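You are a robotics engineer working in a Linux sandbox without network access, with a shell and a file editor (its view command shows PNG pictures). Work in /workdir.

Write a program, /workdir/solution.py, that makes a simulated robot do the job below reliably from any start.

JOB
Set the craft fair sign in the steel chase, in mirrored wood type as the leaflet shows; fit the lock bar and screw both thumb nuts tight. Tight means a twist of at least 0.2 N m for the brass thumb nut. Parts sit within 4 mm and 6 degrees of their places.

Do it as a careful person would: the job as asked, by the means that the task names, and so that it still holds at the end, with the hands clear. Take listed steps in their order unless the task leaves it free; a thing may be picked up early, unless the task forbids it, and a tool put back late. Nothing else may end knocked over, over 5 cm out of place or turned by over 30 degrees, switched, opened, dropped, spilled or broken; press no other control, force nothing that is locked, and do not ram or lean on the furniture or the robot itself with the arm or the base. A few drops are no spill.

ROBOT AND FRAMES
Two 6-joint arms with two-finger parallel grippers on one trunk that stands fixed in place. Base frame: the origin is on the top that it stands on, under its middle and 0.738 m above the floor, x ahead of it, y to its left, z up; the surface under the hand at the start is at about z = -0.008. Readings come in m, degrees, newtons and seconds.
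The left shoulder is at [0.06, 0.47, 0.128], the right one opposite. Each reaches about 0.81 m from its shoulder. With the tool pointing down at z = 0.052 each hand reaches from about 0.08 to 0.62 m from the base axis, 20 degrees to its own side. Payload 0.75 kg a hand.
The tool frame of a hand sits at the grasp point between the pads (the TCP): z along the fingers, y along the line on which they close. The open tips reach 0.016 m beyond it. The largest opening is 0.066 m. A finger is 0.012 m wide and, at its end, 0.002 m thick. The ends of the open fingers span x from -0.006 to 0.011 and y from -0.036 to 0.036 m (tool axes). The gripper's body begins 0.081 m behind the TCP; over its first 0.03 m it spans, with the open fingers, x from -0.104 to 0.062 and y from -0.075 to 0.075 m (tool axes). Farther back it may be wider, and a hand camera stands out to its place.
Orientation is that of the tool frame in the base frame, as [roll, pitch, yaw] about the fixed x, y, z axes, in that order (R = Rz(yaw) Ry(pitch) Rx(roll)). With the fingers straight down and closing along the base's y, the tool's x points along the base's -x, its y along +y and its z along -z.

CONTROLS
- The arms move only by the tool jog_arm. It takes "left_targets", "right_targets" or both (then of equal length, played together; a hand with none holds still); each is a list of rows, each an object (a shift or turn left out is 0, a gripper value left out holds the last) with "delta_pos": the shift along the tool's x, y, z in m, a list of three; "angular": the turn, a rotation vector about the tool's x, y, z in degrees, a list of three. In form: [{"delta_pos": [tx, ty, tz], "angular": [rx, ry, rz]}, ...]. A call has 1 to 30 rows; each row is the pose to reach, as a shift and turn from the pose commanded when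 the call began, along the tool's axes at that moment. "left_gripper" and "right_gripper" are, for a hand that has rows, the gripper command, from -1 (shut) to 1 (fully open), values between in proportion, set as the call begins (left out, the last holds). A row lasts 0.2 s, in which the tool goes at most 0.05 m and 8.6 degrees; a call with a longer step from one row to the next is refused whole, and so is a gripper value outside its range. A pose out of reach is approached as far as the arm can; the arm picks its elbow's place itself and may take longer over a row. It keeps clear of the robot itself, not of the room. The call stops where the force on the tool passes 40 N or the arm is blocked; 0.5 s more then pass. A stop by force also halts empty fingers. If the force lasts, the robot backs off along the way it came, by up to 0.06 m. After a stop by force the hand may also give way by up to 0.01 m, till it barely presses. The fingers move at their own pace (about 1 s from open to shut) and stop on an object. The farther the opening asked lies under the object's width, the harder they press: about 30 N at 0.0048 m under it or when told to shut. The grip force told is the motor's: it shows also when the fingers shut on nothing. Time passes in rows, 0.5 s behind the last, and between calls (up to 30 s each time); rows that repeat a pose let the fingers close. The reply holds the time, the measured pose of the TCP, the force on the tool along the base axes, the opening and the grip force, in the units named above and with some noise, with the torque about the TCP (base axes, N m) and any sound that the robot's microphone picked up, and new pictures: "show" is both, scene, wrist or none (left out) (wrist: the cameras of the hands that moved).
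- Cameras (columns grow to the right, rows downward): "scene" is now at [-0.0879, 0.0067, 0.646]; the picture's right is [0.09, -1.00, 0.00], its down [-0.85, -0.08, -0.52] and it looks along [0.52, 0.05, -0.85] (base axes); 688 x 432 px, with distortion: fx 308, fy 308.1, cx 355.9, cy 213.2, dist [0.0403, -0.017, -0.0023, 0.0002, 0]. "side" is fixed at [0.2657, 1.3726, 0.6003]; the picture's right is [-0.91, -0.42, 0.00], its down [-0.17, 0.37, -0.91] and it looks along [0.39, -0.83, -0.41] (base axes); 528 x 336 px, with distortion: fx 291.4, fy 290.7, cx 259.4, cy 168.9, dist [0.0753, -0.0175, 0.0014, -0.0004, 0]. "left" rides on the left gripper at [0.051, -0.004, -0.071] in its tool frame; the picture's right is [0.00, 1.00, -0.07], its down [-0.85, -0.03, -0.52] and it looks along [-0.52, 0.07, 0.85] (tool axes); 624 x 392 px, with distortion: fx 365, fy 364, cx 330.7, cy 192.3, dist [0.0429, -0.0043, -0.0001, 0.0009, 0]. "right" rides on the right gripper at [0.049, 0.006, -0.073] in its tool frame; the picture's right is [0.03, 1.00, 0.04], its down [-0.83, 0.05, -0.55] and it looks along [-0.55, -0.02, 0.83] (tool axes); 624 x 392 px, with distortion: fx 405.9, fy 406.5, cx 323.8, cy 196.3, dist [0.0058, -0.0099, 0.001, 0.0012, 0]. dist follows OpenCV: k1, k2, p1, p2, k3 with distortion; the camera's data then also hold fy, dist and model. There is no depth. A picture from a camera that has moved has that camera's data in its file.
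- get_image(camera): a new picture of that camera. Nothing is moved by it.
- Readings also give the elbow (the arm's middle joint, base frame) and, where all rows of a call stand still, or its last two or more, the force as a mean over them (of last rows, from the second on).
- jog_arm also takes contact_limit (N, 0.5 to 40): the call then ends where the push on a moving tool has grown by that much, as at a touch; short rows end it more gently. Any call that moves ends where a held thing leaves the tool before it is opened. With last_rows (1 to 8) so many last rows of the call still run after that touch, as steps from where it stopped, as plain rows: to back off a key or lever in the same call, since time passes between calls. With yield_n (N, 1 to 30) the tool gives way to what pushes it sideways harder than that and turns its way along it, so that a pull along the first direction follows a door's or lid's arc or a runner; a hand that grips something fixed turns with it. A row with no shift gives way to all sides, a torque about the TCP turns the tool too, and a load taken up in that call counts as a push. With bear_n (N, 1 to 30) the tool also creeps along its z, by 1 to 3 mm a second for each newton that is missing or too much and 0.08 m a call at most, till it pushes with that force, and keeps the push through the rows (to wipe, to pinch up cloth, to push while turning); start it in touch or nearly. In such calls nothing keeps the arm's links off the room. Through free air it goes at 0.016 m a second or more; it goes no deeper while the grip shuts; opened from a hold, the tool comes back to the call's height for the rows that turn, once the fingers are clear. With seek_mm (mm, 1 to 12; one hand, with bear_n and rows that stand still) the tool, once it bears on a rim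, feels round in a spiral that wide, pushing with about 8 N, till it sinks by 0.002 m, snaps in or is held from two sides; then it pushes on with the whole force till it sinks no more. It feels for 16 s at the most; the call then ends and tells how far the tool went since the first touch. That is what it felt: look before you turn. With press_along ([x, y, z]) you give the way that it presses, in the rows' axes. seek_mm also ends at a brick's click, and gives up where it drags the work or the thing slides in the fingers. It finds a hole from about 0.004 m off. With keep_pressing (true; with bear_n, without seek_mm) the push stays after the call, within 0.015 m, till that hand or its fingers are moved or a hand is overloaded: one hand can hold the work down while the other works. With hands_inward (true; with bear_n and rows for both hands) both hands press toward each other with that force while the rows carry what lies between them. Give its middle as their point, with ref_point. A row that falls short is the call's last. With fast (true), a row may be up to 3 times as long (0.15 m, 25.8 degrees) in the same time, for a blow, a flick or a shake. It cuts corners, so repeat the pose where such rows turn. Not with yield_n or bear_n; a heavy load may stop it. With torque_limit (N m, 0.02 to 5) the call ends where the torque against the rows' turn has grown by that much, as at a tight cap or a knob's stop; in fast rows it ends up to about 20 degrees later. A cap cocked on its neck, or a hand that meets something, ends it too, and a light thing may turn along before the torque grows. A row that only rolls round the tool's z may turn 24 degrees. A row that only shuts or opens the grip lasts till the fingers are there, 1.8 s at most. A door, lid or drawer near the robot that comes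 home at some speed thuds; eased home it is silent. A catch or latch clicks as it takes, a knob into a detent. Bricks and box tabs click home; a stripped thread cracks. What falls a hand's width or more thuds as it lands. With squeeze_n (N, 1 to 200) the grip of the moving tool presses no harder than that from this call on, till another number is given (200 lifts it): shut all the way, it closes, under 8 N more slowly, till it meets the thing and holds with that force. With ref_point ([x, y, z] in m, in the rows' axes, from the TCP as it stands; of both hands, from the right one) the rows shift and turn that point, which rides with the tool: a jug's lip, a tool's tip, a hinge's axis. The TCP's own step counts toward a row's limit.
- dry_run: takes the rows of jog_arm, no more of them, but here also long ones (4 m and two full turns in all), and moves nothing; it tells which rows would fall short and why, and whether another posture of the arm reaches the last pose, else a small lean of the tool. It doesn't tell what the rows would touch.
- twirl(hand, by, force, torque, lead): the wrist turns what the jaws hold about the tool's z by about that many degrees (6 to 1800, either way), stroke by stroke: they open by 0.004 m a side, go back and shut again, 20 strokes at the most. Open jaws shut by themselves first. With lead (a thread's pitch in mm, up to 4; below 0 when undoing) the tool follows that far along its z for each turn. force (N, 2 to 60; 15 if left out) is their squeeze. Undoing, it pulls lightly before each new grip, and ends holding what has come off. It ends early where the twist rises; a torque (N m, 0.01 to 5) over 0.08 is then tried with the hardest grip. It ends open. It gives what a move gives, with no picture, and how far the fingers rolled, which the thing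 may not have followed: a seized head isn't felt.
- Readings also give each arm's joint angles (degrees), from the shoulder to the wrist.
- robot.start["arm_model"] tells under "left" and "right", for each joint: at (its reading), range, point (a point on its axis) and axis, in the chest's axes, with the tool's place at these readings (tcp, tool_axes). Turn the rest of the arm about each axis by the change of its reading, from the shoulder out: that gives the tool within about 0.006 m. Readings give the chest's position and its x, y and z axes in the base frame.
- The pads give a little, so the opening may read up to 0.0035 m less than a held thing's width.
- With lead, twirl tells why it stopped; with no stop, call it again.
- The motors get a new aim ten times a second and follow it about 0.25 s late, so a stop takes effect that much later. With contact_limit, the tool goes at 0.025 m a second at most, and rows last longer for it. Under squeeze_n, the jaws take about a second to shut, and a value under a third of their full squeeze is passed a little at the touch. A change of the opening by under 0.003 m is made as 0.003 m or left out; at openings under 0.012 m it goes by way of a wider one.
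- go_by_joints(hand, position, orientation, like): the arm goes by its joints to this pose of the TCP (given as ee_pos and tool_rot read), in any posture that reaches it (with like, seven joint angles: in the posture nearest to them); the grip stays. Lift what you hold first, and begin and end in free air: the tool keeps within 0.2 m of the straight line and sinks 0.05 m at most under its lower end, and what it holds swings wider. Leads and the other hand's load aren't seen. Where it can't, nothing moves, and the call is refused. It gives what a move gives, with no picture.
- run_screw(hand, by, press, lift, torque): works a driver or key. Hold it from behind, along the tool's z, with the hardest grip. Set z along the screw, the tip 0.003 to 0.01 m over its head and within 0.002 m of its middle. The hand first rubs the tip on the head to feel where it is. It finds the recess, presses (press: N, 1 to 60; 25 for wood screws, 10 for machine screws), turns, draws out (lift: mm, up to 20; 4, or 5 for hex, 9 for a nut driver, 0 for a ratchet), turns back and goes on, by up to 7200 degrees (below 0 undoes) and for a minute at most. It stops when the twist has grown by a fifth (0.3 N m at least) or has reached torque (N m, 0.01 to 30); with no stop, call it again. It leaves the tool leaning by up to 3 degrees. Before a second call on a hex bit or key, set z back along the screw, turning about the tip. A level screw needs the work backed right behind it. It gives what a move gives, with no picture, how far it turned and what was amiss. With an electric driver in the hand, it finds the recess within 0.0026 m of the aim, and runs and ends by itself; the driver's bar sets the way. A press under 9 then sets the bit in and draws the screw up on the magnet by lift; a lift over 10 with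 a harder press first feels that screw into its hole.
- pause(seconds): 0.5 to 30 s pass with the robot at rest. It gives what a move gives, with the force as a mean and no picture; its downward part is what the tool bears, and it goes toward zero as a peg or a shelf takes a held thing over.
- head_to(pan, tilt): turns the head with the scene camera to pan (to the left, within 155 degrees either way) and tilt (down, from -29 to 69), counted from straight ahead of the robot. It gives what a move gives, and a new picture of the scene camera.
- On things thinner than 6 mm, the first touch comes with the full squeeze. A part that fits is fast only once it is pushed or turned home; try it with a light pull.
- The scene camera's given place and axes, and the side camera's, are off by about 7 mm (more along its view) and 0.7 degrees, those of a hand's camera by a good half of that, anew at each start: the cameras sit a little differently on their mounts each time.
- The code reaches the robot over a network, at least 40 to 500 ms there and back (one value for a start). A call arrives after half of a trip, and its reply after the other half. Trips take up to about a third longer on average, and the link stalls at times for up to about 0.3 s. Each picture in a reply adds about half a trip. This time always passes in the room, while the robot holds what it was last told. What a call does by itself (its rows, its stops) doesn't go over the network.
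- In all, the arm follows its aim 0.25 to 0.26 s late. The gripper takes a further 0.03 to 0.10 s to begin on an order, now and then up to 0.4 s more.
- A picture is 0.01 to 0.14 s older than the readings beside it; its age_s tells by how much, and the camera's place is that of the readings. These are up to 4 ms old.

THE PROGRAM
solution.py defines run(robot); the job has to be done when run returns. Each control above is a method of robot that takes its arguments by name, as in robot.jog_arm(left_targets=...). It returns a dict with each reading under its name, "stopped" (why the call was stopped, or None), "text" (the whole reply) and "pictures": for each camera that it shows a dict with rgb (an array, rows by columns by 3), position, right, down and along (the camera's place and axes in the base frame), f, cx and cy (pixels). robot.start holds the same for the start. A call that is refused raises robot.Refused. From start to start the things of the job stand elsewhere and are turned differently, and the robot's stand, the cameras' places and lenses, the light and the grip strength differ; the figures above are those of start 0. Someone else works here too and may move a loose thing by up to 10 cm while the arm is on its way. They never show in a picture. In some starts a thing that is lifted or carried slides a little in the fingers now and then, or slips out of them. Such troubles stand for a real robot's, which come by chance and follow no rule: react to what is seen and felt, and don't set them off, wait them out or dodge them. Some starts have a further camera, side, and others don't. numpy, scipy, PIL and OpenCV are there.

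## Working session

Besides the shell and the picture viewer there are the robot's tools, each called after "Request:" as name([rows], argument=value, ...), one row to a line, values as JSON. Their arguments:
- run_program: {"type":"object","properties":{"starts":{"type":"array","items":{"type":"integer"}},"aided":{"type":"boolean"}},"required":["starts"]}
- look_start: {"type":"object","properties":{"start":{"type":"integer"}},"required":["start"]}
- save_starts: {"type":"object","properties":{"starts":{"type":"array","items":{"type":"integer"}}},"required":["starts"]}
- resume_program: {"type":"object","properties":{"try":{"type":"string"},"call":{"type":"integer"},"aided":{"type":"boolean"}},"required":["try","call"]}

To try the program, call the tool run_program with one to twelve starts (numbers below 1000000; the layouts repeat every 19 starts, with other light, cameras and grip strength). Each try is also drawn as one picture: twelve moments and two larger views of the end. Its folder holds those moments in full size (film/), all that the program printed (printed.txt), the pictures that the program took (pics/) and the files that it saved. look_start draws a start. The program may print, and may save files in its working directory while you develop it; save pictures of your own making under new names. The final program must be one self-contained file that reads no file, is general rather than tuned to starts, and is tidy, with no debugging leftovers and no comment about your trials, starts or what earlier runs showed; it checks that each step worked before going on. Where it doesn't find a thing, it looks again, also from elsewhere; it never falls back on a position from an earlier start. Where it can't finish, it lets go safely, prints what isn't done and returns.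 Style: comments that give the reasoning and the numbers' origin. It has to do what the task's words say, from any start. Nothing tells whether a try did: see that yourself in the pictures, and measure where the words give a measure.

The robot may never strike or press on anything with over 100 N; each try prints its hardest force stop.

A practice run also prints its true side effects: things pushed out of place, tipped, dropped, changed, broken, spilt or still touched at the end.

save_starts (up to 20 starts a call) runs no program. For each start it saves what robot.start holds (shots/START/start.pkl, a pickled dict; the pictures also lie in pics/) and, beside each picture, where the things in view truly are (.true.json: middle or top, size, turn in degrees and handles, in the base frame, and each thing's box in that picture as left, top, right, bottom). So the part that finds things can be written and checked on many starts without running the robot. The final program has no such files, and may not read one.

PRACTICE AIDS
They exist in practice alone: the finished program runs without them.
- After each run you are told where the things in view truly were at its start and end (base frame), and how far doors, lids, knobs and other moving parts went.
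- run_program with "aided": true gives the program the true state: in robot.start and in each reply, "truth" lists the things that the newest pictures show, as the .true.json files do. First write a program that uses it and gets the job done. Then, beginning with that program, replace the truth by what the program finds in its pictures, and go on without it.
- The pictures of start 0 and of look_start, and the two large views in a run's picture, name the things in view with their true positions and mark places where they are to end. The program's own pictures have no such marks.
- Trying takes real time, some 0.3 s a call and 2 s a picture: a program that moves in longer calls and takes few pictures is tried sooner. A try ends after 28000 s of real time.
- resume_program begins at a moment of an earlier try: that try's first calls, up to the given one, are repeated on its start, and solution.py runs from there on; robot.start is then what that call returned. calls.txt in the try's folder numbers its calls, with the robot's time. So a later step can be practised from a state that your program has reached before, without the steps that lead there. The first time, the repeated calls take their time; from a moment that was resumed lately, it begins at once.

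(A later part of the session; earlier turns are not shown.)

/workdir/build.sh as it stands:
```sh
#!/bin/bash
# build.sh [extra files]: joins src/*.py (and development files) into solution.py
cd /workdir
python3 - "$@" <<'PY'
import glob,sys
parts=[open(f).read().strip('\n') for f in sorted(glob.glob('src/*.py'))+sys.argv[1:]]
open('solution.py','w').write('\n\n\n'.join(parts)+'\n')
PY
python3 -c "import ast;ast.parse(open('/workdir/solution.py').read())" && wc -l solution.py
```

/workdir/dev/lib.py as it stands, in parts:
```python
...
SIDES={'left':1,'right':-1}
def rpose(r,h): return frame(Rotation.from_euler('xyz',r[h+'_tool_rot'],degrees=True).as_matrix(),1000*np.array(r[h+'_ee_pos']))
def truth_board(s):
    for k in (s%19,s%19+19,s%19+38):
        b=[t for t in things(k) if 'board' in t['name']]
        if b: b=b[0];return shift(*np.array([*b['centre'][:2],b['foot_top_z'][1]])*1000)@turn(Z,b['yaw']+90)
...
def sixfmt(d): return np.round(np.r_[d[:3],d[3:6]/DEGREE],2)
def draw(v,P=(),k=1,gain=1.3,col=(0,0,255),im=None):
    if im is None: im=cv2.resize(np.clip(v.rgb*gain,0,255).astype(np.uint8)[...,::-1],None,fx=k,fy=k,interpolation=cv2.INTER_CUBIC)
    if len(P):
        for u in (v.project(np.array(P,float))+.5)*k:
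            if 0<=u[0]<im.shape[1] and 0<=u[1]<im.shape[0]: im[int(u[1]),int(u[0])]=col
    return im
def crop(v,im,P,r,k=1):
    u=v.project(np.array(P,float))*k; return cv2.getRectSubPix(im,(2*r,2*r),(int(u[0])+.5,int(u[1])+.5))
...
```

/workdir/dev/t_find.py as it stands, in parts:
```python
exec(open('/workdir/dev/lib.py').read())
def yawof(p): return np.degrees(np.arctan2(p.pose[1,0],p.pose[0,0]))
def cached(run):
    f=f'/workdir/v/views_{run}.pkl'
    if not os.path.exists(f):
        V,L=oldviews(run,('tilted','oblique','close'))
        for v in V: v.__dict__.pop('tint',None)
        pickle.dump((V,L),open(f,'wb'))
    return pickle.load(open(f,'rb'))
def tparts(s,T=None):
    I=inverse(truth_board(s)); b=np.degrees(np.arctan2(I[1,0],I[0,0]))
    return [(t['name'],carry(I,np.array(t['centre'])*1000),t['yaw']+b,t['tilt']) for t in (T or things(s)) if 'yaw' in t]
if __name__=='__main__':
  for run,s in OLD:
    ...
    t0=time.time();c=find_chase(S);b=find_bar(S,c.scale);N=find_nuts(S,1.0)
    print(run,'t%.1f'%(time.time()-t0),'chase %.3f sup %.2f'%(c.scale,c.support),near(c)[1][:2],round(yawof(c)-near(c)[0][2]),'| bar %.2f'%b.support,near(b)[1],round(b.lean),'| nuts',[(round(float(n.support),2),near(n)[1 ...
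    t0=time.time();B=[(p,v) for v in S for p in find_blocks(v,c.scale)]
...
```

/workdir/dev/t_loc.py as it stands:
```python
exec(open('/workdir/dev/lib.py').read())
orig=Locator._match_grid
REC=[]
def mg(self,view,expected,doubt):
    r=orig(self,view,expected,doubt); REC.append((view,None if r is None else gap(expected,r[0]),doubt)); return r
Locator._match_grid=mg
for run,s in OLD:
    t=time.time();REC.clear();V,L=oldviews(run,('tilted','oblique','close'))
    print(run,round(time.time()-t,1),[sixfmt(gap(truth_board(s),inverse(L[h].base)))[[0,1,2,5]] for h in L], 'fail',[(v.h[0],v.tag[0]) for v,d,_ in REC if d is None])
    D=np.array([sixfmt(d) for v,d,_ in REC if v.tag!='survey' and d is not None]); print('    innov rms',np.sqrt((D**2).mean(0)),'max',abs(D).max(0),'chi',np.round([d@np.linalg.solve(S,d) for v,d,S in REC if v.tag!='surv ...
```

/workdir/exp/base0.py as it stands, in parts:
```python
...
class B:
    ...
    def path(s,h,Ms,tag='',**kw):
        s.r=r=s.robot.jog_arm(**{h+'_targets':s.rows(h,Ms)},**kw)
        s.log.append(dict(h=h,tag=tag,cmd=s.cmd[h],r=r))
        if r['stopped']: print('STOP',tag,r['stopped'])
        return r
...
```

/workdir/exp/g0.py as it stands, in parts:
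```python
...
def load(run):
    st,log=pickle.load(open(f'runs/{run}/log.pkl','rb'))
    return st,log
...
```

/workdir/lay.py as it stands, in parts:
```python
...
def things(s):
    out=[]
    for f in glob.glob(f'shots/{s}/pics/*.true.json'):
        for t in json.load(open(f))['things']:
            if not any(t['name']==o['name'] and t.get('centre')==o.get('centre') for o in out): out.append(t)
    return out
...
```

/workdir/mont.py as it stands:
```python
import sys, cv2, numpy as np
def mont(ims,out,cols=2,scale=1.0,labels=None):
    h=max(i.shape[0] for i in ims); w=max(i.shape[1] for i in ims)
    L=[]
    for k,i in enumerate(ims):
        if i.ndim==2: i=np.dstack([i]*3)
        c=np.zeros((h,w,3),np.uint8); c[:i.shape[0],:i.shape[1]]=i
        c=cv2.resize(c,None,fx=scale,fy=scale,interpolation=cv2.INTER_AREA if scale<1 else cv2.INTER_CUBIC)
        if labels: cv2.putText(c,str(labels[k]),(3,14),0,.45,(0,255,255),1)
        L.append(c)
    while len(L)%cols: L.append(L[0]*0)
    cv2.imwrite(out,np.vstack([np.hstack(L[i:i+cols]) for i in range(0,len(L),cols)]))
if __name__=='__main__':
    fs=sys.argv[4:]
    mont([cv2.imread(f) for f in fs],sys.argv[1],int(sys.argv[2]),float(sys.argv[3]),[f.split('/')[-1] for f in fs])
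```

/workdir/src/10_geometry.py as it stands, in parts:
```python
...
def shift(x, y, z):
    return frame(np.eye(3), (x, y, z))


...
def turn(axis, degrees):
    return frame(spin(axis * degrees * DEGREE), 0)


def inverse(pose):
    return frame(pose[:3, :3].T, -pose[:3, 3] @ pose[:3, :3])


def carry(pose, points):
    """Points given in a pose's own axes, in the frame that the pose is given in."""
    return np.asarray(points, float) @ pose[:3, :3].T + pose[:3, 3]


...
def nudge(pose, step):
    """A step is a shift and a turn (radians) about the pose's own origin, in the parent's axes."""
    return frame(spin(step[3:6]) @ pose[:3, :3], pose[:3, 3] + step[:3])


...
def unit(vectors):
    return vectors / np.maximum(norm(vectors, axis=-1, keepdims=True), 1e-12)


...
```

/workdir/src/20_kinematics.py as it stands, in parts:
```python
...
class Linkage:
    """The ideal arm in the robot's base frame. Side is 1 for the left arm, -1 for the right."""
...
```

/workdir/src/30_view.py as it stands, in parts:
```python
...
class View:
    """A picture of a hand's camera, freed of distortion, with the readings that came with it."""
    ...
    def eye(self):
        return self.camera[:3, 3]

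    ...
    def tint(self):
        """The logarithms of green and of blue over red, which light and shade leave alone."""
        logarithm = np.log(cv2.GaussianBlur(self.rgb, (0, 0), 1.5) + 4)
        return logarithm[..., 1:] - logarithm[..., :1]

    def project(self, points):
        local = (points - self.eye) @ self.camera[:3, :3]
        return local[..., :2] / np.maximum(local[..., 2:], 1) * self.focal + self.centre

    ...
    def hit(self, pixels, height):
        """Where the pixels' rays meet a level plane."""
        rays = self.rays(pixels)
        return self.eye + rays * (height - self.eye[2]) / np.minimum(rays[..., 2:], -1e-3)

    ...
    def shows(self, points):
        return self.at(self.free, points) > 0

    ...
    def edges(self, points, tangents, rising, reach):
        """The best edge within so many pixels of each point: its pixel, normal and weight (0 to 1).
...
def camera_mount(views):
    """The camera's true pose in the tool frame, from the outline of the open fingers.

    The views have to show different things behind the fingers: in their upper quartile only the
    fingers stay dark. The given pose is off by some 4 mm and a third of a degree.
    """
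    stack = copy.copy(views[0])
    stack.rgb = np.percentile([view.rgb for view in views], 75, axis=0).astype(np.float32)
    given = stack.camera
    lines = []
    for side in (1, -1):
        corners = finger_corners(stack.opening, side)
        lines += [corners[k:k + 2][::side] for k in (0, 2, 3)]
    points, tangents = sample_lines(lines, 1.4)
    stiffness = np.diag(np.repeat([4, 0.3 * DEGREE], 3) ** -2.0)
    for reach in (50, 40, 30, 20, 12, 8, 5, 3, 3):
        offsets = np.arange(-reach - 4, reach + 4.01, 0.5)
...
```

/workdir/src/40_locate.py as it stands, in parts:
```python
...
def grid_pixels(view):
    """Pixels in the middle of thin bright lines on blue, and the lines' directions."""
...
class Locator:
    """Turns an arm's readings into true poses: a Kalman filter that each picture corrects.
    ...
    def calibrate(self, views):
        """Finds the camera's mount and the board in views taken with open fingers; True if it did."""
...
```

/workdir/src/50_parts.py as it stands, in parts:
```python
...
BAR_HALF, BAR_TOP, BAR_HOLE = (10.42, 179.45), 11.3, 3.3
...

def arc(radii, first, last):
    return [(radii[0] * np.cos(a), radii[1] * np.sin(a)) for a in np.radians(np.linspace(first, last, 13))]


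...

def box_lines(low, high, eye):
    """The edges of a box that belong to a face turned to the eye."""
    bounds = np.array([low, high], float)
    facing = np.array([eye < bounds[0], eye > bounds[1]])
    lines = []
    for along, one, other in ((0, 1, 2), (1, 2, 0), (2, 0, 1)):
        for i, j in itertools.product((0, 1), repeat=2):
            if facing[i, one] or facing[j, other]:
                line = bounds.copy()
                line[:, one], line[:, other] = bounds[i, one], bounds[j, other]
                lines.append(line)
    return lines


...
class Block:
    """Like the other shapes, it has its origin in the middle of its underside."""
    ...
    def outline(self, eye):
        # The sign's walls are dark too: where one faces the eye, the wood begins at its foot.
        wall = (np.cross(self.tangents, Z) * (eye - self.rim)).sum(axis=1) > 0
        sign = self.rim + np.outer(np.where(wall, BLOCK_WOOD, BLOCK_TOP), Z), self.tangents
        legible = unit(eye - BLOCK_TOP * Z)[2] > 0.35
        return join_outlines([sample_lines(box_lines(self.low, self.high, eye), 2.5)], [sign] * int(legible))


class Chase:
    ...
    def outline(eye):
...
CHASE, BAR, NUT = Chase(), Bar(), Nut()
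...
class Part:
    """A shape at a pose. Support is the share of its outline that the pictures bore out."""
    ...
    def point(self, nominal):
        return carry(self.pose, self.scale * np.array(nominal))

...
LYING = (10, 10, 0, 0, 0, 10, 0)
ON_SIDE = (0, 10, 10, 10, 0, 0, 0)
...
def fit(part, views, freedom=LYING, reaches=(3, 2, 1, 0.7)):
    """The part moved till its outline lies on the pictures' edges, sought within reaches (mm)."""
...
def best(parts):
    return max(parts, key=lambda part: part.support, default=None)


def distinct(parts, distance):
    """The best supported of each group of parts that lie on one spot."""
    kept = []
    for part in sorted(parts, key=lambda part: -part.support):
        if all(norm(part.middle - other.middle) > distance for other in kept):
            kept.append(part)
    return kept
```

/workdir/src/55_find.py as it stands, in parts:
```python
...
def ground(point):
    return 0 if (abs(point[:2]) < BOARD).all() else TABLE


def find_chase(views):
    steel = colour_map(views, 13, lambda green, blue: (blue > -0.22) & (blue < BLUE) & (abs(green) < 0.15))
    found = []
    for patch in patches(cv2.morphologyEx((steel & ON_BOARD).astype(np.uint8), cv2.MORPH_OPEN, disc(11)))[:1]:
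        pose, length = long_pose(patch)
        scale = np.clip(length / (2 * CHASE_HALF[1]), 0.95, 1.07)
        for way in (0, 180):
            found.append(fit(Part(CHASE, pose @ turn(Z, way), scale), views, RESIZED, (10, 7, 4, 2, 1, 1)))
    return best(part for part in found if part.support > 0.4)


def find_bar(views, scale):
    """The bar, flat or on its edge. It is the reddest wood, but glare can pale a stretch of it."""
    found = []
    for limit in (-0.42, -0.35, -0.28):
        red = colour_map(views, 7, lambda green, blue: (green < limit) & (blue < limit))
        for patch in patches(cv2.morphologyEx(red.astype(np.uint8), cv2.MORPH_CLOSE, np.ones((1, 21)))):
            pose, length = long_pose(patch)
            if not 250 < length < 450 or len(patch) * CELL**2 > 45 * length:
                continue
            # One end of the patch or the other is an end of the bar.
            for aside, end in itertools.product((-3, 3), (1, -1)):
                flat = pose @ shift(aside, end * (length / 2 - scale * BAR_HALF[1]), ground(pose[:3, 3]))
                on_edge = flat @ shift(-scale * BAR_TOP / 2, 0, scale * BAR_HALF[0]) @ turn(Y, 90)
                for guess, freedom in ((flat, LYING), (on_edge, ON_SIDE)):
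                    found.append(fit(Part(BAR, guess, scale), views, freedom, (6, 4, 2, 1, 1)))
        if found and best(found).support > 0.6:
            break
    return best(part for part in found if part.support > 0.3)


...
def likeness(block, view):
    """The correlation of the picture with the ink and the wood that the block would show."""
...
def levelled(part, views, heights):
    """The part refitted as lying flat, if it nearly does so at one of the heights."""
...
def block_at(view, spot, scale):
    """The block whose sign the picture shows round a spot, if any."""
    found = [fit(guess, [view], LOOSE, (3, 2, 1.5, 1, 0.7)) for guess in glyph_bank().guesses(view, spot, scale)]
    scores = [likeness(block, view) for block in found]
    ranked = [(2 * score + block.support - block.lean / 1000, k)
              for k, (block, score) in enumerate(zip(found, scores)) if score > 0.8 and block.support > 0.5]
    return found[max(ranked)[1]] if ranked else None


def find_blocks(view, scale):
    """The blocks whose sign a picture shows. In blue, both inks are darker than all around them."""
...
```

View /workdir/v/a.png

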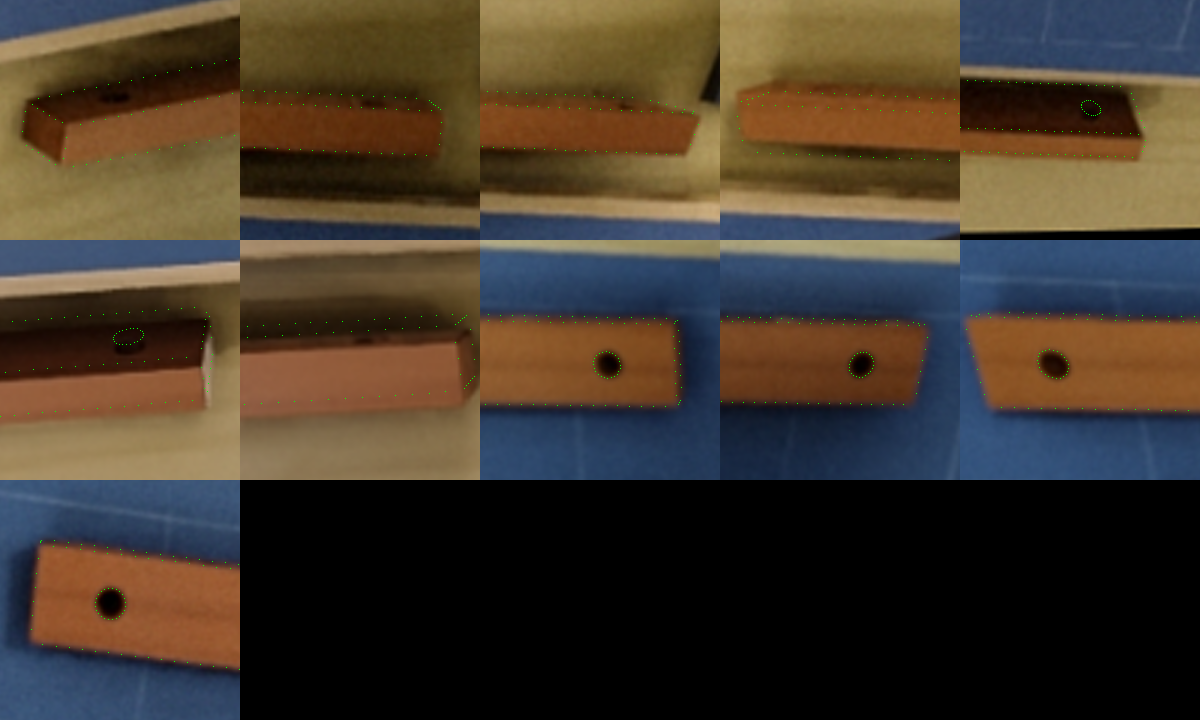

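```bash
cd /workdir && python3 - <<'EOF'
p='src/50_parts.py';s=open(p).read()
s=s.replace('''def distinct(parts''','''def fit_around(part, views, freedom, distance):
    """The best fit from many guesses up to a distance off, since a shadow's edge can trap one fit."""
    size = np.max(part.shape.boxes[0][1])
    spread = distance * np.repeat([1, 1 / size], 3) * (np.array(freedom[:6]) > 0)
    steps = [np.zeros(6), *np.random.default_rng(0).uniform(-spread, spread, (15, 6))]
    return best(fit(replace(part, pose=part.pose @ nudge(np.eye(4), step)), views, freedom, (2, 1.5, 1, 0.7))
                for step in steps)


def distinct(parts''')
open(p,'w').write(s)
p='src/55_find.py';s=open(p).read()
s=s.replace('''            for aside, end in itertools.product((-3, 3), (1, -1)):
                flat = pose @ shift(aside, end * (length / 2 - scale * BAR_HALF[1]), ground(pose[:3, 3]))
                on_edge = flat @ shift(-scale * BAR_TOP / 2, 0, scale * BAR_HALF[0]) @ turn(Y, 90)
                for guess, freedom in ((flat, LYING), (on_edge, ON_SIDE)):
                    found.append(fit(Part(BAR, guess, scale), views, freedom, (6, 4, 2, 1, 1)))
''','''            places = [pose @ shift(0, end * (length / 2 - scale * BAR_HALF[1]), ground(pose[:3, 3])) for end in (1, -1)]
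            for lie, freedom in ((np.eye(4), LYING), (on_edge, ON_SIDE)):
                rough = best(fit(Part(BAR, place @ lie, scale), views, freedom, (6, 4, 2)) for place in places)
                found.append(fit_around(rough, views, freedom, 3))
''').replace('''    found = []
    for limit in (-0.42''','''    on_edge = shift(-scale * BAR_TOP / 2, 0, scale * BAR_HALF[0]) @ turn(Y, 90)
    found = []
    for limit in (-0.42''')
open(p,'w').write(s)
EOF
python3 dev/t_find.py 7 10 15 | cut -c1-210
```

```text
005_start0 t3.3 chase 0.989 sup 0.88 [-0.6  -0.15] 90 | bar 0.67 [-0.48 -0.09  0.59] 0 | nuts [(0.95, array([-1.19,  0.84])), (0.95, array([-0.5 ,  0.63]))]
   blocks t6.3 9
005_start2 t3.7 chase 1.008 sup 0.91 [-0.38  0.3 ] 90 | bar 0.68 [-0.56 -0.12 -0.31] 0 | nuts [(0.99, array([0.04, 0.9 ])), (0.99, array([-0.36,  0.1 ]))]
   blocks t9.2 11
005_start5 t3.5 chase 1.044 sup 0.84 [0.03 0.75] 90 | bar 0.88 [ 0.42  1.15 -0.1 ] 0 | nuts [(0.93, array([-1.35,  0.02])), (0.86, array([ 1.3, -0.8]))]
   blocks t9.0 10
008_start6 t2.8 chase 1.003 sup 0.90 [-0.14  0.12] 90 | bar 0.87 [ 0.26 -0.84 -0.33] 0 | nuts [(0.99, array([-0.08, -0.11])), (0.97, array([0.74, 0.26]))]
   blocks t5.6 8
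008_start7 t3.4 chase 1.016 sup 0.86 [0.1  0.78] 90 | bar 0.89 [0.27 0.56 0.74] 0 | nuts [(0.99, array([-0.51,  0.1 ])), (0.93, array([ 1.19, -1.18]))]
   blocks t6.3 11
      ('I', 384, 0) I d2 y-1 l1 s0.97 k0.98
      ('F', 318, 0) F d3 y-1 l3 s0.90 k0.96 | F d5 y-1 l1 s0.80 k0.95 | F d6 y-1 l2 s0.86 k0.94
      ('bra', 94, 0) I d148 y-66 l52 s0.75 k0.85
      ('flo', 409, 0) * d5 y179 l0 s0.65 k0.97
      ('C', 264, 0) C d3 y-1 l2 s0.73 k0.90
      ('A', -249, 0) A d1 y-0 l1 s0.88 k0.95 | A d1 y-1 l1 s0.87 k0.96 | A d2 y-0 l1 s0.83 k0.96
      ('R', -360, 0) R d2 y-0 l1 s0.91 k0.94
      ('R', -274, 0) R d3 y-0 l1 s0.88 k0.96 | R d2 y-0 l2 s0.92 k0.95 | I d135 y110 l2 s0.51 k0.90
      ('A', -392, 0) A d2 y0 l2 s0.87 k0.95
      ('F', -101, 30) I d78 y85 l50 s0.64 k0.82
      ('loc', 2, 0) I d71 y-104 l52 s0.52 k0.82
008_start10 t7.6 chase 1.052 sup 0.91 [0.95 0.08] 90 | bar 0.35 [12.5  -0.69 -0.03] 90 | nuts [(0.87, array([ 0.65, -0.43])), (0.73, array([-0.03, -0.7 ]))]
   blocks t16.6 8
      ('F', 267, 0) F d1 y0 l2 s0.94 k0.95
      ('F', 389, 0) F d7 y11 l51 s0.71 k0.91 | F d3 y-1 l1 s0.81 k0.96
      ('bra', -50, 0) I d297 y-51 l55 s0.74 k0.83
      ('A', 337, 0) A d4 y-1 l1 s0.88 k0.96
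      ('T', -413, 0) T d2 y0 l1 s0.90 k0.96
      ('flo', -442, 43) * d4 y-179 l44 s0.76 k0.91 | * d2 y-180 l44 s0.76 k0.92 | I d37 y75 l8 s0.58 k0.81 | I d32 y75 l11 s0.52 k0.83
      ('A', -360, 0) A d0 y0 l1 s0.78 k0.94 | A d1 y-1 l1 s0.85 k0.95
      ('R', -248, 0) R d1 y-1 l1 s0.87 k0.96 | R d3 y-0 l5 s0.81 k0.94
008_start12 t3.0 chase 0.999 sup 0.86 [0.28 0.03] 90 | bar 0.87 [0.34 0.45 0.64] 0 | nuts [(0.97, array([-0.12,  0.11])), (0.95, array([-0.52,  0.17]))]
   blocks t5.7 9
008_start15 t3.0 chase 1.007 sup 0.89 [0.04 0.28] 90 | bar 0.91 [ 0.13 -0.4   0.69] 0 | nuts [(0.99, array([-0.31,  0.57])), (0.98, array([-0.36,  0.5 ]))]
   blocks t5.5 9
      ('A', 318, 0) A d3 y-0 l4 s0.82 k0.93
      ('F', 259, 0) F d1 y-0 l1 s0.94 k0.97
      ('T', 390, 0) T d2 y0 l1 s0.92 k0.98
      ('A', 381, 0) A d1 y0 l0 s0.80 k0.95
      ('bra', 158, 0) I d140 y60 l72 s0.61 k0.84 | I d150 y44 l32 s0.55 k0.83
      ('F', -404, 0) F d5 y0 l2 s0.82 k0.93
      ('R', -383, 0) R d2 y0 l3 s0.70 k0.94 | R d4 y-1 l1 s0.72 k0.92 | R d3 y-0 l1 s0.74 k0.94
      ('flo', -234, 0) * d2 y-180 l1 s0.77 k0.96
      ('C', -335, 0) C d1 y1 l2 s0.74 k0.89 | C d3 y1 l1 s0.62 k0.89
008_start16 t3.0 chase 0.977 sup 0.90 [-0.42  0.18] 90 | bar 0.84 [-0.1   0.5   0.52] 0 | nuts [(0.92, array([-1.29, -1.12])), (0.66, array([-1.6 , -1.13]))]
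   blocks t6.5 10
```

```bash
cd /workdir && cat > dev/t.py <<'EOF'
__name__='x';exec(open('/workdir/dev/t_find.py').read())
ims=[]
for run,s in(('008_start10',10),):
    V,L=cached(run);S=[v for v in V if v.tag=='survey'];T=tparts(s);t=[t for t in T if 'bar' in t[0]][0];print(t)
    sc=1.052;b=Part(BAR,shift(-192,-3,-12)@shift(-sc * BAR_TOP / 2, 0, sc * BAR_HALF[0]) @ turn(Y, 90),sc)
    b=fit(b,S,ON_SIDE,(1,1,1));print(b.support,b.middle)
    for v in S:
      for e in(1,-1):
        P=b.point([0,e*160,5])
        if v.shows([P]).any(): 
            ims.append(crop(v,draw(v,b.outline(v)[0],3,col=(0,255,0)),P,120,3));c=fit(b,[v],ON_SIDE,(2,1,1));print(c.support,c.middle,len(grid_pixels(v)[0]))
st,log=pickle.load(open('runs/007_start19/log.pkl','rb'))
seen={}
for h in SIDES:
    V=[View(l['r']['pictures'][h],rpose(l['r'],h),1000*l['r'][h+'_width']) for l in log if l['h']==h and l['r'].get('pictures') and l['tag'] in('glyph','chase','nut')]
    L=Locator(Linkage(SIDES[h]));L.calibrate(V)
    for v in V:
        for p in find_blocks(v,.989):
            p=levelled(p,[v],(0,TABLE));d=norm(p.middle-v.eye)
            if d<seen.get(p.shape.sign,(999,))[0]: seen[p.shape.sign]=(d,p,v)
for k,(d,p,v) in seen.items():
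    print(k,d,p.support,likeness(p,v),p.lean);ims.append(crop(v,draw(v,p.outline(v)[0],2,col=(0,255,0)),p.point([0,0,20]),120,2))
mont(ims[:15],'v/a.png',5,1.2)
EOF
python3 dev/t.py
```

```text
('lock bar', array([-192.,   -3.,   -1.]), np.float64(-90.0), 90)
0.7390980656192352 [-191.47   -3.16   -1.04]
0.7719152663005379 [-191.2    -2.72   -1.04] 715
0.8050023892437264 [-191.57   -2.94   -1.04] 1698
0.8616089996223426 [-191.51   -3.     -1.04] 1516
0.8616089996223426 [-191.51   -3.     -1.04] 1516
0.6663291727954944 [-190.74   -2.69   -1.04] 2980
0.8238358752812396 [-191.16   -3.28   -1.04] 1906
0.8707017446498327 [-191.54   -3.35   -1.04] 154
F 142.85653743356607 0.858588181591609 0.9220166620584535 0.0
I 153.83747504718428 0.8498494621573691 0.9790971596216794 0.0
C 150.17524935162024 0.6586087829812257 0.8700719864358577 5.635791945610622
A 125.39399751311275 0.7210645376268274 0.9123267979061266 0.0
T 153.91457018799315 0.8728331357378808 0.9444139774522451 3.914172230181228
* 143.7131856835785 0.5953558177703682 0.9591033329377843 0.0
R 140.8991072117491 0.6521111488706839 0.9512578231993168 3.287111907425475
```

View /workdir/v/a.png

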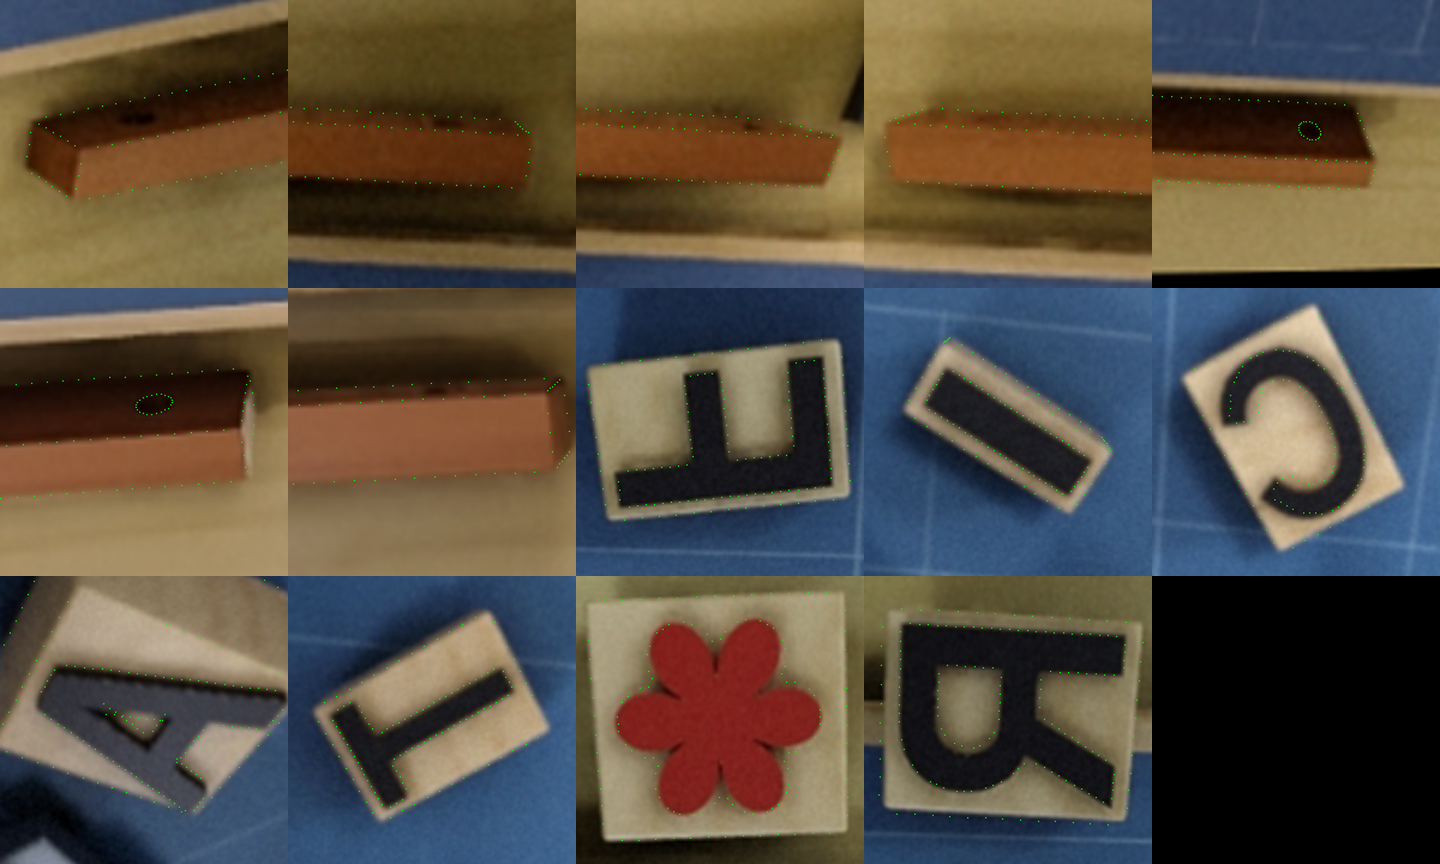

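```bash
cd /workdir && cat > dev/t_glyph.py <<'EOF'
__name__='x';exec(open('/workdir/dev/t_find.py').read())
from scipy.optimize import least_squares
if not os.path.exists('v/obs.pkl'):
    st,log=pickle.load(open('runs/007_start19/log.pkl','rb'));O=[]
    for h in SIDES:
        V=[View(l['r']['pictures'][h],rpose(l['r'],h),1000*l['r'][h+'_width']) for l in log if l['h']==h and l['r'].get('pictures') and l['tag'] in('glyph','chase','nut')]
        L=Locator(Linkage(SIDES[h]));L.calibrate(V);O+=[(v,.989) for v in V]
    for run,sc in(('005_start0',.989),('005_start2',1.008),('005_start5',1.044),('008_start10',1.052),('008_start15',1.007)): O+=[(v,sc) for v in cached(run)[0] if v.tag!='survey']
    out=[]
    for v,sc in O:
        for p in find_blocks(v,sc):
            if norm(p.middle-v.eye)<215 and p.lean<8 and likeness(p,v)>.86 and unit(v.eye-p.middle)[2]>.7: out.append((p.shape.sign,p.pose,sc,v))
        v.__dict__.pop('tint',None)
    pickle.dump(out,open('v/obs.pkl','wb'))
OBS=pickle.load(open('v/obs.pkl','rb'))
def mir(h): h=np.array(h);return np.vstack([h,h[::-1]*(1,-1)])
def C(x):
    a=np.radians(np.linspace(-x[5],x[5],17));o=np.c_[x[0]+x[1]*np.cos(a),x[2]*np.sin(a)];a=np.radians(np.linspace(x[6],-x[6],17));return [np.vstack([o,np.c_[x[0]+x[3]*np.cos(a),x[4]*np.sin(a)]])]
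def FL(x):
    sh=((-30,x[0]),(-19,x[1]),(-12,x[2]),(-5,x[3]),(5,x[3]),(12,x[2]),(19,x[1]));return [np.array([(-r*np.sin((a+k)*DEGREE),r*np.cos((a+k)*DEGREE)) for k in range(0,360,60) for a,r in sh])]
R0=[[(11.4,14.4),(-1,14.4),(-4.4,13.7),(-7.2,11.8),(-9,8.8),(-9.5,5.2),(-8.9,1.8),(-7.2,-.9),(-4.7,-2.9),(-10.3,-14.4),(-5.1,-14.4),(0.9,-3.9),(6.6,-3.9),(6.6,-14.4),(11.4,-14.4)],[(-3.2,7.9),(-.6,9.5),(6.6,9.5),(6.6,1.3),(-.6,1.3),(-3.3,2.9),(-4.1,5.2)]]
def gen(G):
    n=[len(l) for l in G];return (lambda x:np.split(x.reshape(-1,2),np.cumsum(n)[:-1])),np.vstack(G).ravel().astype(float)
M={'C':(C,np.array([0,10.2,14.4,5.5,9.7,152,148.])),'*':(FL,np.array([7.5,11,13,13.7])),'R':gen(R0),**{k:gen(GLYPHS[k]) for k in 'AFTI'}}
for k,(f,x) in M.items():
    x0=x.copy()
    for it in range(6):
        GLYPHS[k]=f(x);sh=Block(k);Q=[];sup=[];W=[];F=[]
        for sg,pose,sc,v in OBS:
            if sg!=k: continue
            p=Part(sh,pose,sc);p.support=0;p=levelled(p,[v],(0,TABLE))
            if p.lean>.1: continue
            P,T,r=p.outline(v);q,n,w=v.edges(P,T,r,3);sup.append(p.support);Lc=carry(inverse(p.pose),v.hit(q,P[:,2:]))/sc;Q.append(Lc[r&(w>.9),:2])
            Pl=carry(inverse(p.pose),P)/sc;top=~r&(w>.9)&(abs(Pl[:,2]-BLOCK_WOOD)<.01)
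            W.append([np.median(Lc[top&(abs(Pl[:,a]-s*sh.high[a])<.01),a]) for a in(0,1) for s in(1,-1)])
            if it==5: F.append(sixfmt(gap(p.pose@shift(0,0,20),fit(p,[v],LOOSE,(1,1,.7)).pose@shift(0,0,20))))
        Q=np.vstack(Q)
        def res(y):
            A=np.vstack([l for l in f(y)]);B=np.vstack([np.roll(l,1,0) for l in f(y)]);d=B-A
            t=np.clip(((Q[:,None]-A)*d).sum(2)/(d*d).sum(1),0,1);return np.r_[norm(Q[:,None]-A-t[...,None]*d,axis=2).min(1),(y-x0)*.03]
        x=least_squares(res,x,loss='soft_l1',f_scale=.2,max_nfev=15).x
    print(k,len(sup),'sup %.2f'%np.mean(sup),'box',np.nanmedian(W,0),'free z,tilt',np.mean(F,0)[2:5],np.std(F,0)[2:5],'\n  ',np.round(x,1).tolist() if k in 'C*' else [tuple(r) for r in np.round(x,1).reshape(-1,2).tolist()])
EOF
python3 -W ignore dev/t_glyph.py
```

```text
Traceback (most recent call last):
  File "/workdir/dev/t_glyph.py", line 14, in <module>
    pickle.dump(out,open('v/obs.pkl','wb'))
    ~~~~~~~~~~~^^^^^^^^^^^^^^^^^^^^^^^^^^^^
_pickle.PicklingError: Can't pickle <class 'x.View'>: import of module 'x' failed
```

```bash
cd /workdir && rm v/obs.pkl && python3 - <<'EOF'
s=open('dev/t_find.py').read()
a=s.index("def yawof");b=s.index("if __name__")
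open('dev/lib.py','a').write(s[a:b])
open('dev/t_find.py','w').write(s[:a]+s[b:])
EOF
sed -i "1s/.*/exec(open('\/workdir\/dev\/lib.py').read())/" dev/t_glyph.py dev/t.py; python3 -W ignore dev/t_glyph.py
```

```text
C 3 sup 0.84 box [ 12.46 -12.35  17.04 -17.07] free z,tilt [-0.15 -0.45 -0.43] [0.26 0.19 0.64] 
   [-0.6, 11.1, 14.8, 6.7, 10.3, 152.6, 150.0]
* 1 sup 0.87 box [ 15.56 -15.63  16.89 -17.05] free z,tilt [ 0.    1.74 -1.36] [0. 0. 0.] 
   [8.4, 11.1, 12.7, 13.7]
R 3 sup 0.87 box [ 13.37 -13.13  16.9  -16.98] free z,tilt [-0.46  0.19  0.41] [1.   0.48 1.35] 
   [(11.3, 14.5), (-2.0, 14.5), (-5.1, 14.0), (-7.8, 12.3), (-9.6, 9.4), (-10.0, 5.2), (-9.4, 2.2), (-7.8, -0.3), (-4.7, -2.7), (-11.0, -14.4), (-5.5, -14.3), (0.2, -3.4), (6.4, -3.5), (6.3, -14.5), (11.3, -14.5), (-3.9, 9.0), (-1.3, 10.0), (6.3, 9.9), (6.3, 1.2), (-2.0, 1.3), (-4.3, 2.8), (-5.0, 6.1)]
A 11 sup 0.87 box [ 14.19 -14.13  16.96 -16.97] free z,tilt [-0.51 -0.04 -0.2 ] [0.59 0.72 0.51] 
   [(3.0, 14.5), (-3.1, 14.5), (-12.1, -14.4), (-7.2, -14.4), (-4.9, -7.0), (4.8, -7.1), (7.0, -14.4), (12.1, -14.5), (-0.0, 9.7), (3.7, -2.5), (-3.7, -2.6)]
F 3 sup 0.87 box [ 10.49 -10.41  17.   -17.21] free z,tilt [-0.23  0.98  0.37] [0.49 0.61 1.06] 
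   [(8.4, 14.4), (-8.2, 14.4), (-8.2, 10.1), (3.6, 9.9), (4.0, 0.7), (-7.9, 0.7), (-7.9, -3.7), (3.7, -3.9), (3.9, -14.5), (8.3, -14.6)]
T 3 sup 0.85 box [ 11.34 -11.26  16.97 -17.02] free z,tilt [-0.69  0.38 -0.61] [0.67 1.07 1.27] 
   [(9.4, 14.4), (-9.2, 14.4), (-9.2, 10.0), (-2.2, 9.9), (-2.2, -14.7), (2.3, -14.7), (2.3, 9.8), (9.4, 9.9)]
I 2 sup 0.88 box [  6.76  -6.65  17.02 -17.1 ] free z,tilt [-0.24  0.19 -0.17] [0.15 0.31 0.2 ] 
   [(3.6, 14.6), (-3.7, 14.6), (-3.6, -14.4), (3.7, -14.4)]
```

```bash
cd /workdir && python3 - <<'EOF'
p='src/50_parts.py';s=open(p).read()
a=s.index('def arc(');b=s.index('def box_lines')
s=s[:a]+'''def arc(middle, radii, first, last):
    return [(middle + radii[0] * np.cos(a), radii[1] * np.sin(a)) for a in np.radians(np.linspace(first, last, 17))]


def petals():
    petal = ((-30, 8.4), (-19, 11.1), (-12, 12.7), (-5, 13.7), (5, 13.7), (12, 12.7), (19, 11.1))
    return [(-r * np.sin((a + k) * DEGREE), r * np.cos((a + k) * DEGREE)) for k in range(0, 360, 60) for a, r in petal]


# The raised, mirrored signs, y toward the letter's top: rims run anticlockwise, holes clockwise.
GLYPHS = {
    "R": [[(11.2, 14.5), (-2, 14.5), (-5.2, 14), (-7.9, 12.3), (-9.7, 9.4), (-10.1, 5.2), (-9.5, 2.2), (-7.9, -0.3),
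           (-4.8, -2.7), (-11.1, -14.5), (-5.6, -14.5), (0.1, -3.4), (6.3, -3.4), (6.3, -14.5), (11.2, -14.5)],
          [(-4, 9), (-1.4, 10), (6.3, 10), (6.3, 1.2), (-2, 1.2), (-4.4, 2.8), (-5.1, 6.1)]],
    "I": [[(3.65, 14.5), (-3.65, 14.5), (-3.65, -14.5), (3.65, -14.5)]],
    "A": [[(3, 14.5), (-3, 14.5), (-12.1, -14.5), (-7.1, -14.5), (-4.9, -7), (4.9, -7), (7.1, -14.5), (12.1, -14.5)],
          [(0, 9.7), (3.7, -2.5), (-3.7, -2.5)]],
    "F": [[(8.3, 14.5), (-8.3, 14.5), (-8.3, 10), (3.8, 10), (3.8, 0.8), (-7.9, 0.8), (-7.9, -3.7), (3.8, -3.7),
           (3.8, -14.5), (8.3, -14.5)]],
    "*": [petals()],
    "T": [[(9.3, 14.5), (-9.3, 14.5), (-9.3, 10), (-2.3, 10), (-2.3, -14.5), (2.3, -14.5), (2.3, 10), (9.3, 10)]],
    "C": [arc(-0.65, (11.1, 14.8), -152.6, 152.6) + arc(-0.65, (6.7, 10.3), 150, -150)],
}


'''+s[b:]
a=s.index('def fit_around');b=s.index('def distinct')
s=s[:a]+s[b:]
open(p,'w').write(s)
p='src/55_find.py';s=open(p).read()
s=s.replace('''                rough = best(fit(Part(BAR, place @ lie, scale), views, freedom, (6, 4, 2)) for place in places)
                found.append(fit_around(rough, views, freedom, 3))
''','''                rough = [fit(Part(BAR, place @ lie, scale), tinted, freedom, (9, 6, 4, 2)) for place in places]
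                found += [fit(part, views, freedom, (2, 1, 1)) for part in rough]
''').replace('''    found = []
    for limit in (-0.42''','''    tinted = [view.without_shadows() for view in views]
    found = []
    for limit in (-0.42''')
s=s.replace('''    ranked = [(2 * score + block.support - block.lean / 1000, k)
              for k, (block, score) in enumerate(zip(found, scores)) if score > 0.8 and block.support > 0.5]
    return found[max(ranked)[1]] if ranked else None''','''    # Any dark strip looks somewhat like an I, so that letter has to match better.
    ranks = {block: 2 * score + block.support - block.lean / 500 for block, score in zip(found, scores)
             if min(score - 0.8, block.support - 0.5) > 0.11 * (block.shape.sign == "I")}
    return max(ranks, key=ranks.get, default=None)''')
open(p,'w').write(s)
p='src/30_view.py';s=open(p).read()
s=s.replace('''    def project(self, points):''','''    def without_shadows(self):
        """The view with its tint in place of its colours."""
        view = copy.copy(self)
        view.rgb = 100 * self.tint[..., [0, 0, 1]]
        return view

    def project(self, points):''')
open(p,'w').write(s)
EOF
python3 dev/t_find.py 7 10 | cut -c1-180 | grep -A12 start7 | head -30;  python3 dev/t_find.py | grep start10
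cat > dev/t.py <<'EOF'
exec(open('/workdir/dev/lib.py').read())
r=pickle.load(open('shots/0/start.pkl','rb'));v=View(r['pictures']['scene'],np.eye(4),0)
print(v.hit(np.array([[271,4],[446,6]]),257),v.hit(np.array([[278,131],[437,137]]),-8))
for s in range(19):
    T=things(s) if s not in(1,5) else things(s+19 if s==1 else 24)
    l=[t for t in T if 'leaf' in t['name']]
    try: print(s,carry(inverse(truth_board(s)),np.array(l[0]['centre'])*1000).round(),l[0]['size'],end=' | ')
    except Exception: pass
V,L=cached('008_start15');v=V[0];v.camera=inverse(L['left'].base)@v.camera
px=np.array([[78,230],[320,202],[152,210],[260,193],[303,145]])/.8;px=np.array([623,391])-px
print();print(v.hit(px,0),v.hit(px,20))
EOF
python3 dev/t.py
```

```text
008_start7 t2.6 chase 1.016 sup 0.86 [0.1  0.78] 90 | bar 0.89 [0.27 0.56 0.74] 0 | nuts [(0.99, array([-0.51,  0.1 ])), (0.93, array([ 1.19, -1.18]))]
   blocks t7.4 8
      ('I', 384, 0) I d2 y-1 l1 s0.96 k0.98
      ('F', 318, 0) F d3 y-1 l3 s0.92 k0.96 | F d5 y-1 l0 s0.82 k0.95 | F d6 y-1 l1 s0.88 k0.94
      ('flo', 409, 0) * d5 y179 l0 s0.77 k0.97
      ('C', 264, 0) C d2 y-1 l1 s0.88 k0.96
      ('A', -249, 0) A d2 y-0 l1 s0.91 k0.96 | A d1 y-1 l0 s0.92 k0.95 | A d2 y-1 l2 s0.91 k0.95
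      ('R', -274, 0) R d2 y-0 l2 s0.96 k0.95 | R d2 y-0 l1 s0.96 k0.95
      ('A', -392, 0) A d2 y0 l1 s0.95 k0.95
      ('R', -360, 0) R d2 y0 l1 s0.93 k0.94
008_start10 t5.1 chase 1.052 sup 0.91 [0.95 0.08] 90 | bar 0.35 [12.5  -0.6  -0.03] 90 | nuts [(0.87, array([ 0.65, -0.43])), (0.73, array([-0.03, -0.7 ]))]
   blocks t18.4 7
      ('F', 267, 0) F d1 y-0 l1 s0.94 k0.95
008_start10 t4.8 chase 1.052 sup 0.91 [0.95 0.08] 90 | bar 0.35 [12.5  -0.6  -0.03] 90 | nuts [(0.87, array([ 0.65, -0.43])), (0.73, array([-0.03, -0.7 ]))]
[[ 740.28  297.99  257.  ]
 [ 770.9  -139.62  257.  ]] [[ 570.07  299.72   -8.  ]
 [ 588.94 -168.58   -8.  ]]
0 [312.  32. 120.] [0.42, 0.193, 0.265] | 2 [312. -33. 121.] [0.42, 0.193, 0.265] | 4 [300. -40. 120.] [0.42, 0.193, 0.265] | 5 [295.   3. 120.] [0.42, 0.193, 0.265] | 6 [292. -24. 121.] [0.42, 0.193, 0.265] | 7 [297.  -2. 120.] [0.42, 0.193, 0.265] | 8 [309. -30. 121.] [0.42, 0.193, 0.265] | 9 [301. -10. 120.] [0.42, 0.193, 0.265] | 12 [295.   2. 120.] [0.42, 0.193, 0.265] | 13 [286.   3. 120.] [0.42, 0.193, 0.265] | 17 [289.  69. 120.] [0.42, 0.193, 0.265] | 18 [315.   3. 121.] [0.42, 0.193, 0.265] | 
[[166.66 361.18   0.  ]
 [168.81 576.12   0.  ]
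 [156.63 422.45   0.  ]
 [152.59 521.62   0.  ]
 [104.51 576.63   0.  ]] [[174.24 369.44  20.  ]
 [176.23 567.93  20.  ]
 [164.98 426.02  20.  ]
 [161.25 517.6   20.  ]
 [116.85 568.4   20.  ]]
```

```bash
cd /workdir && python3 - <<'EOF'
p='src/30_view.py';s=open(p).read()
a=s.index('    def without_shadows');b=s.index('    def project(self')
s=s[:a]+'''    def showing(self, rgb):
        """The same view with another image."""
        view = copy.copy(self)
        view.rgb = rgb.astype(np.float32)
        return view

'''+s[b:]
s=s.replace('''    stack = copy.copy(views[0])
    stack.rgb = np.percentile([view.rgb for view in views], 75, axis=0).astype(np.float32)
''','''    stack = views[0].showing(np.percentile([view.rgb for view in views], 75, axis=0))
''')
open(p,'w').write(s)
p='src/55_find.py';s=open(p).read()
s=s.replace('''    tinted = [view.without_shadows() for view in views]
''','')
s=s.replace('''            # One end of the patch or''','''            # The first fit is to the redness alone, where shadows make no edges.
            tinted = [view.showing(400 * np.clip(view.tint[..., [0, 0, 0]] - limit, -0.1, 0.1)) for view in views]
            # One end of the patch or''')
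open(p,'w').write(s)
EOF
python3 dev/t_find.py | grep -o "bar [^|]*"
```

```text
bar 0.67 [-0.48 -0.09  0.59] 0 
bar 0.68 [-0.56 -0.11 -0.31] 0 
bar 0.88 [ 0.42  1.16 -0.1 ] 0 
bar 0.87 [ 0.26 -0.85 -0.33] 0 
bar 0.89 [0.27 0.56 0.74] 0 
bar 0.74 [ 0.53 -0.11 -0.03] 90 
bar 0.87 [0.34 0.45 0.64] 0 
bar 0.91 [ 0.13 -0.38  0.69] 0 
bar 0.84 [-0.1   0.49  0.52] 0 
```

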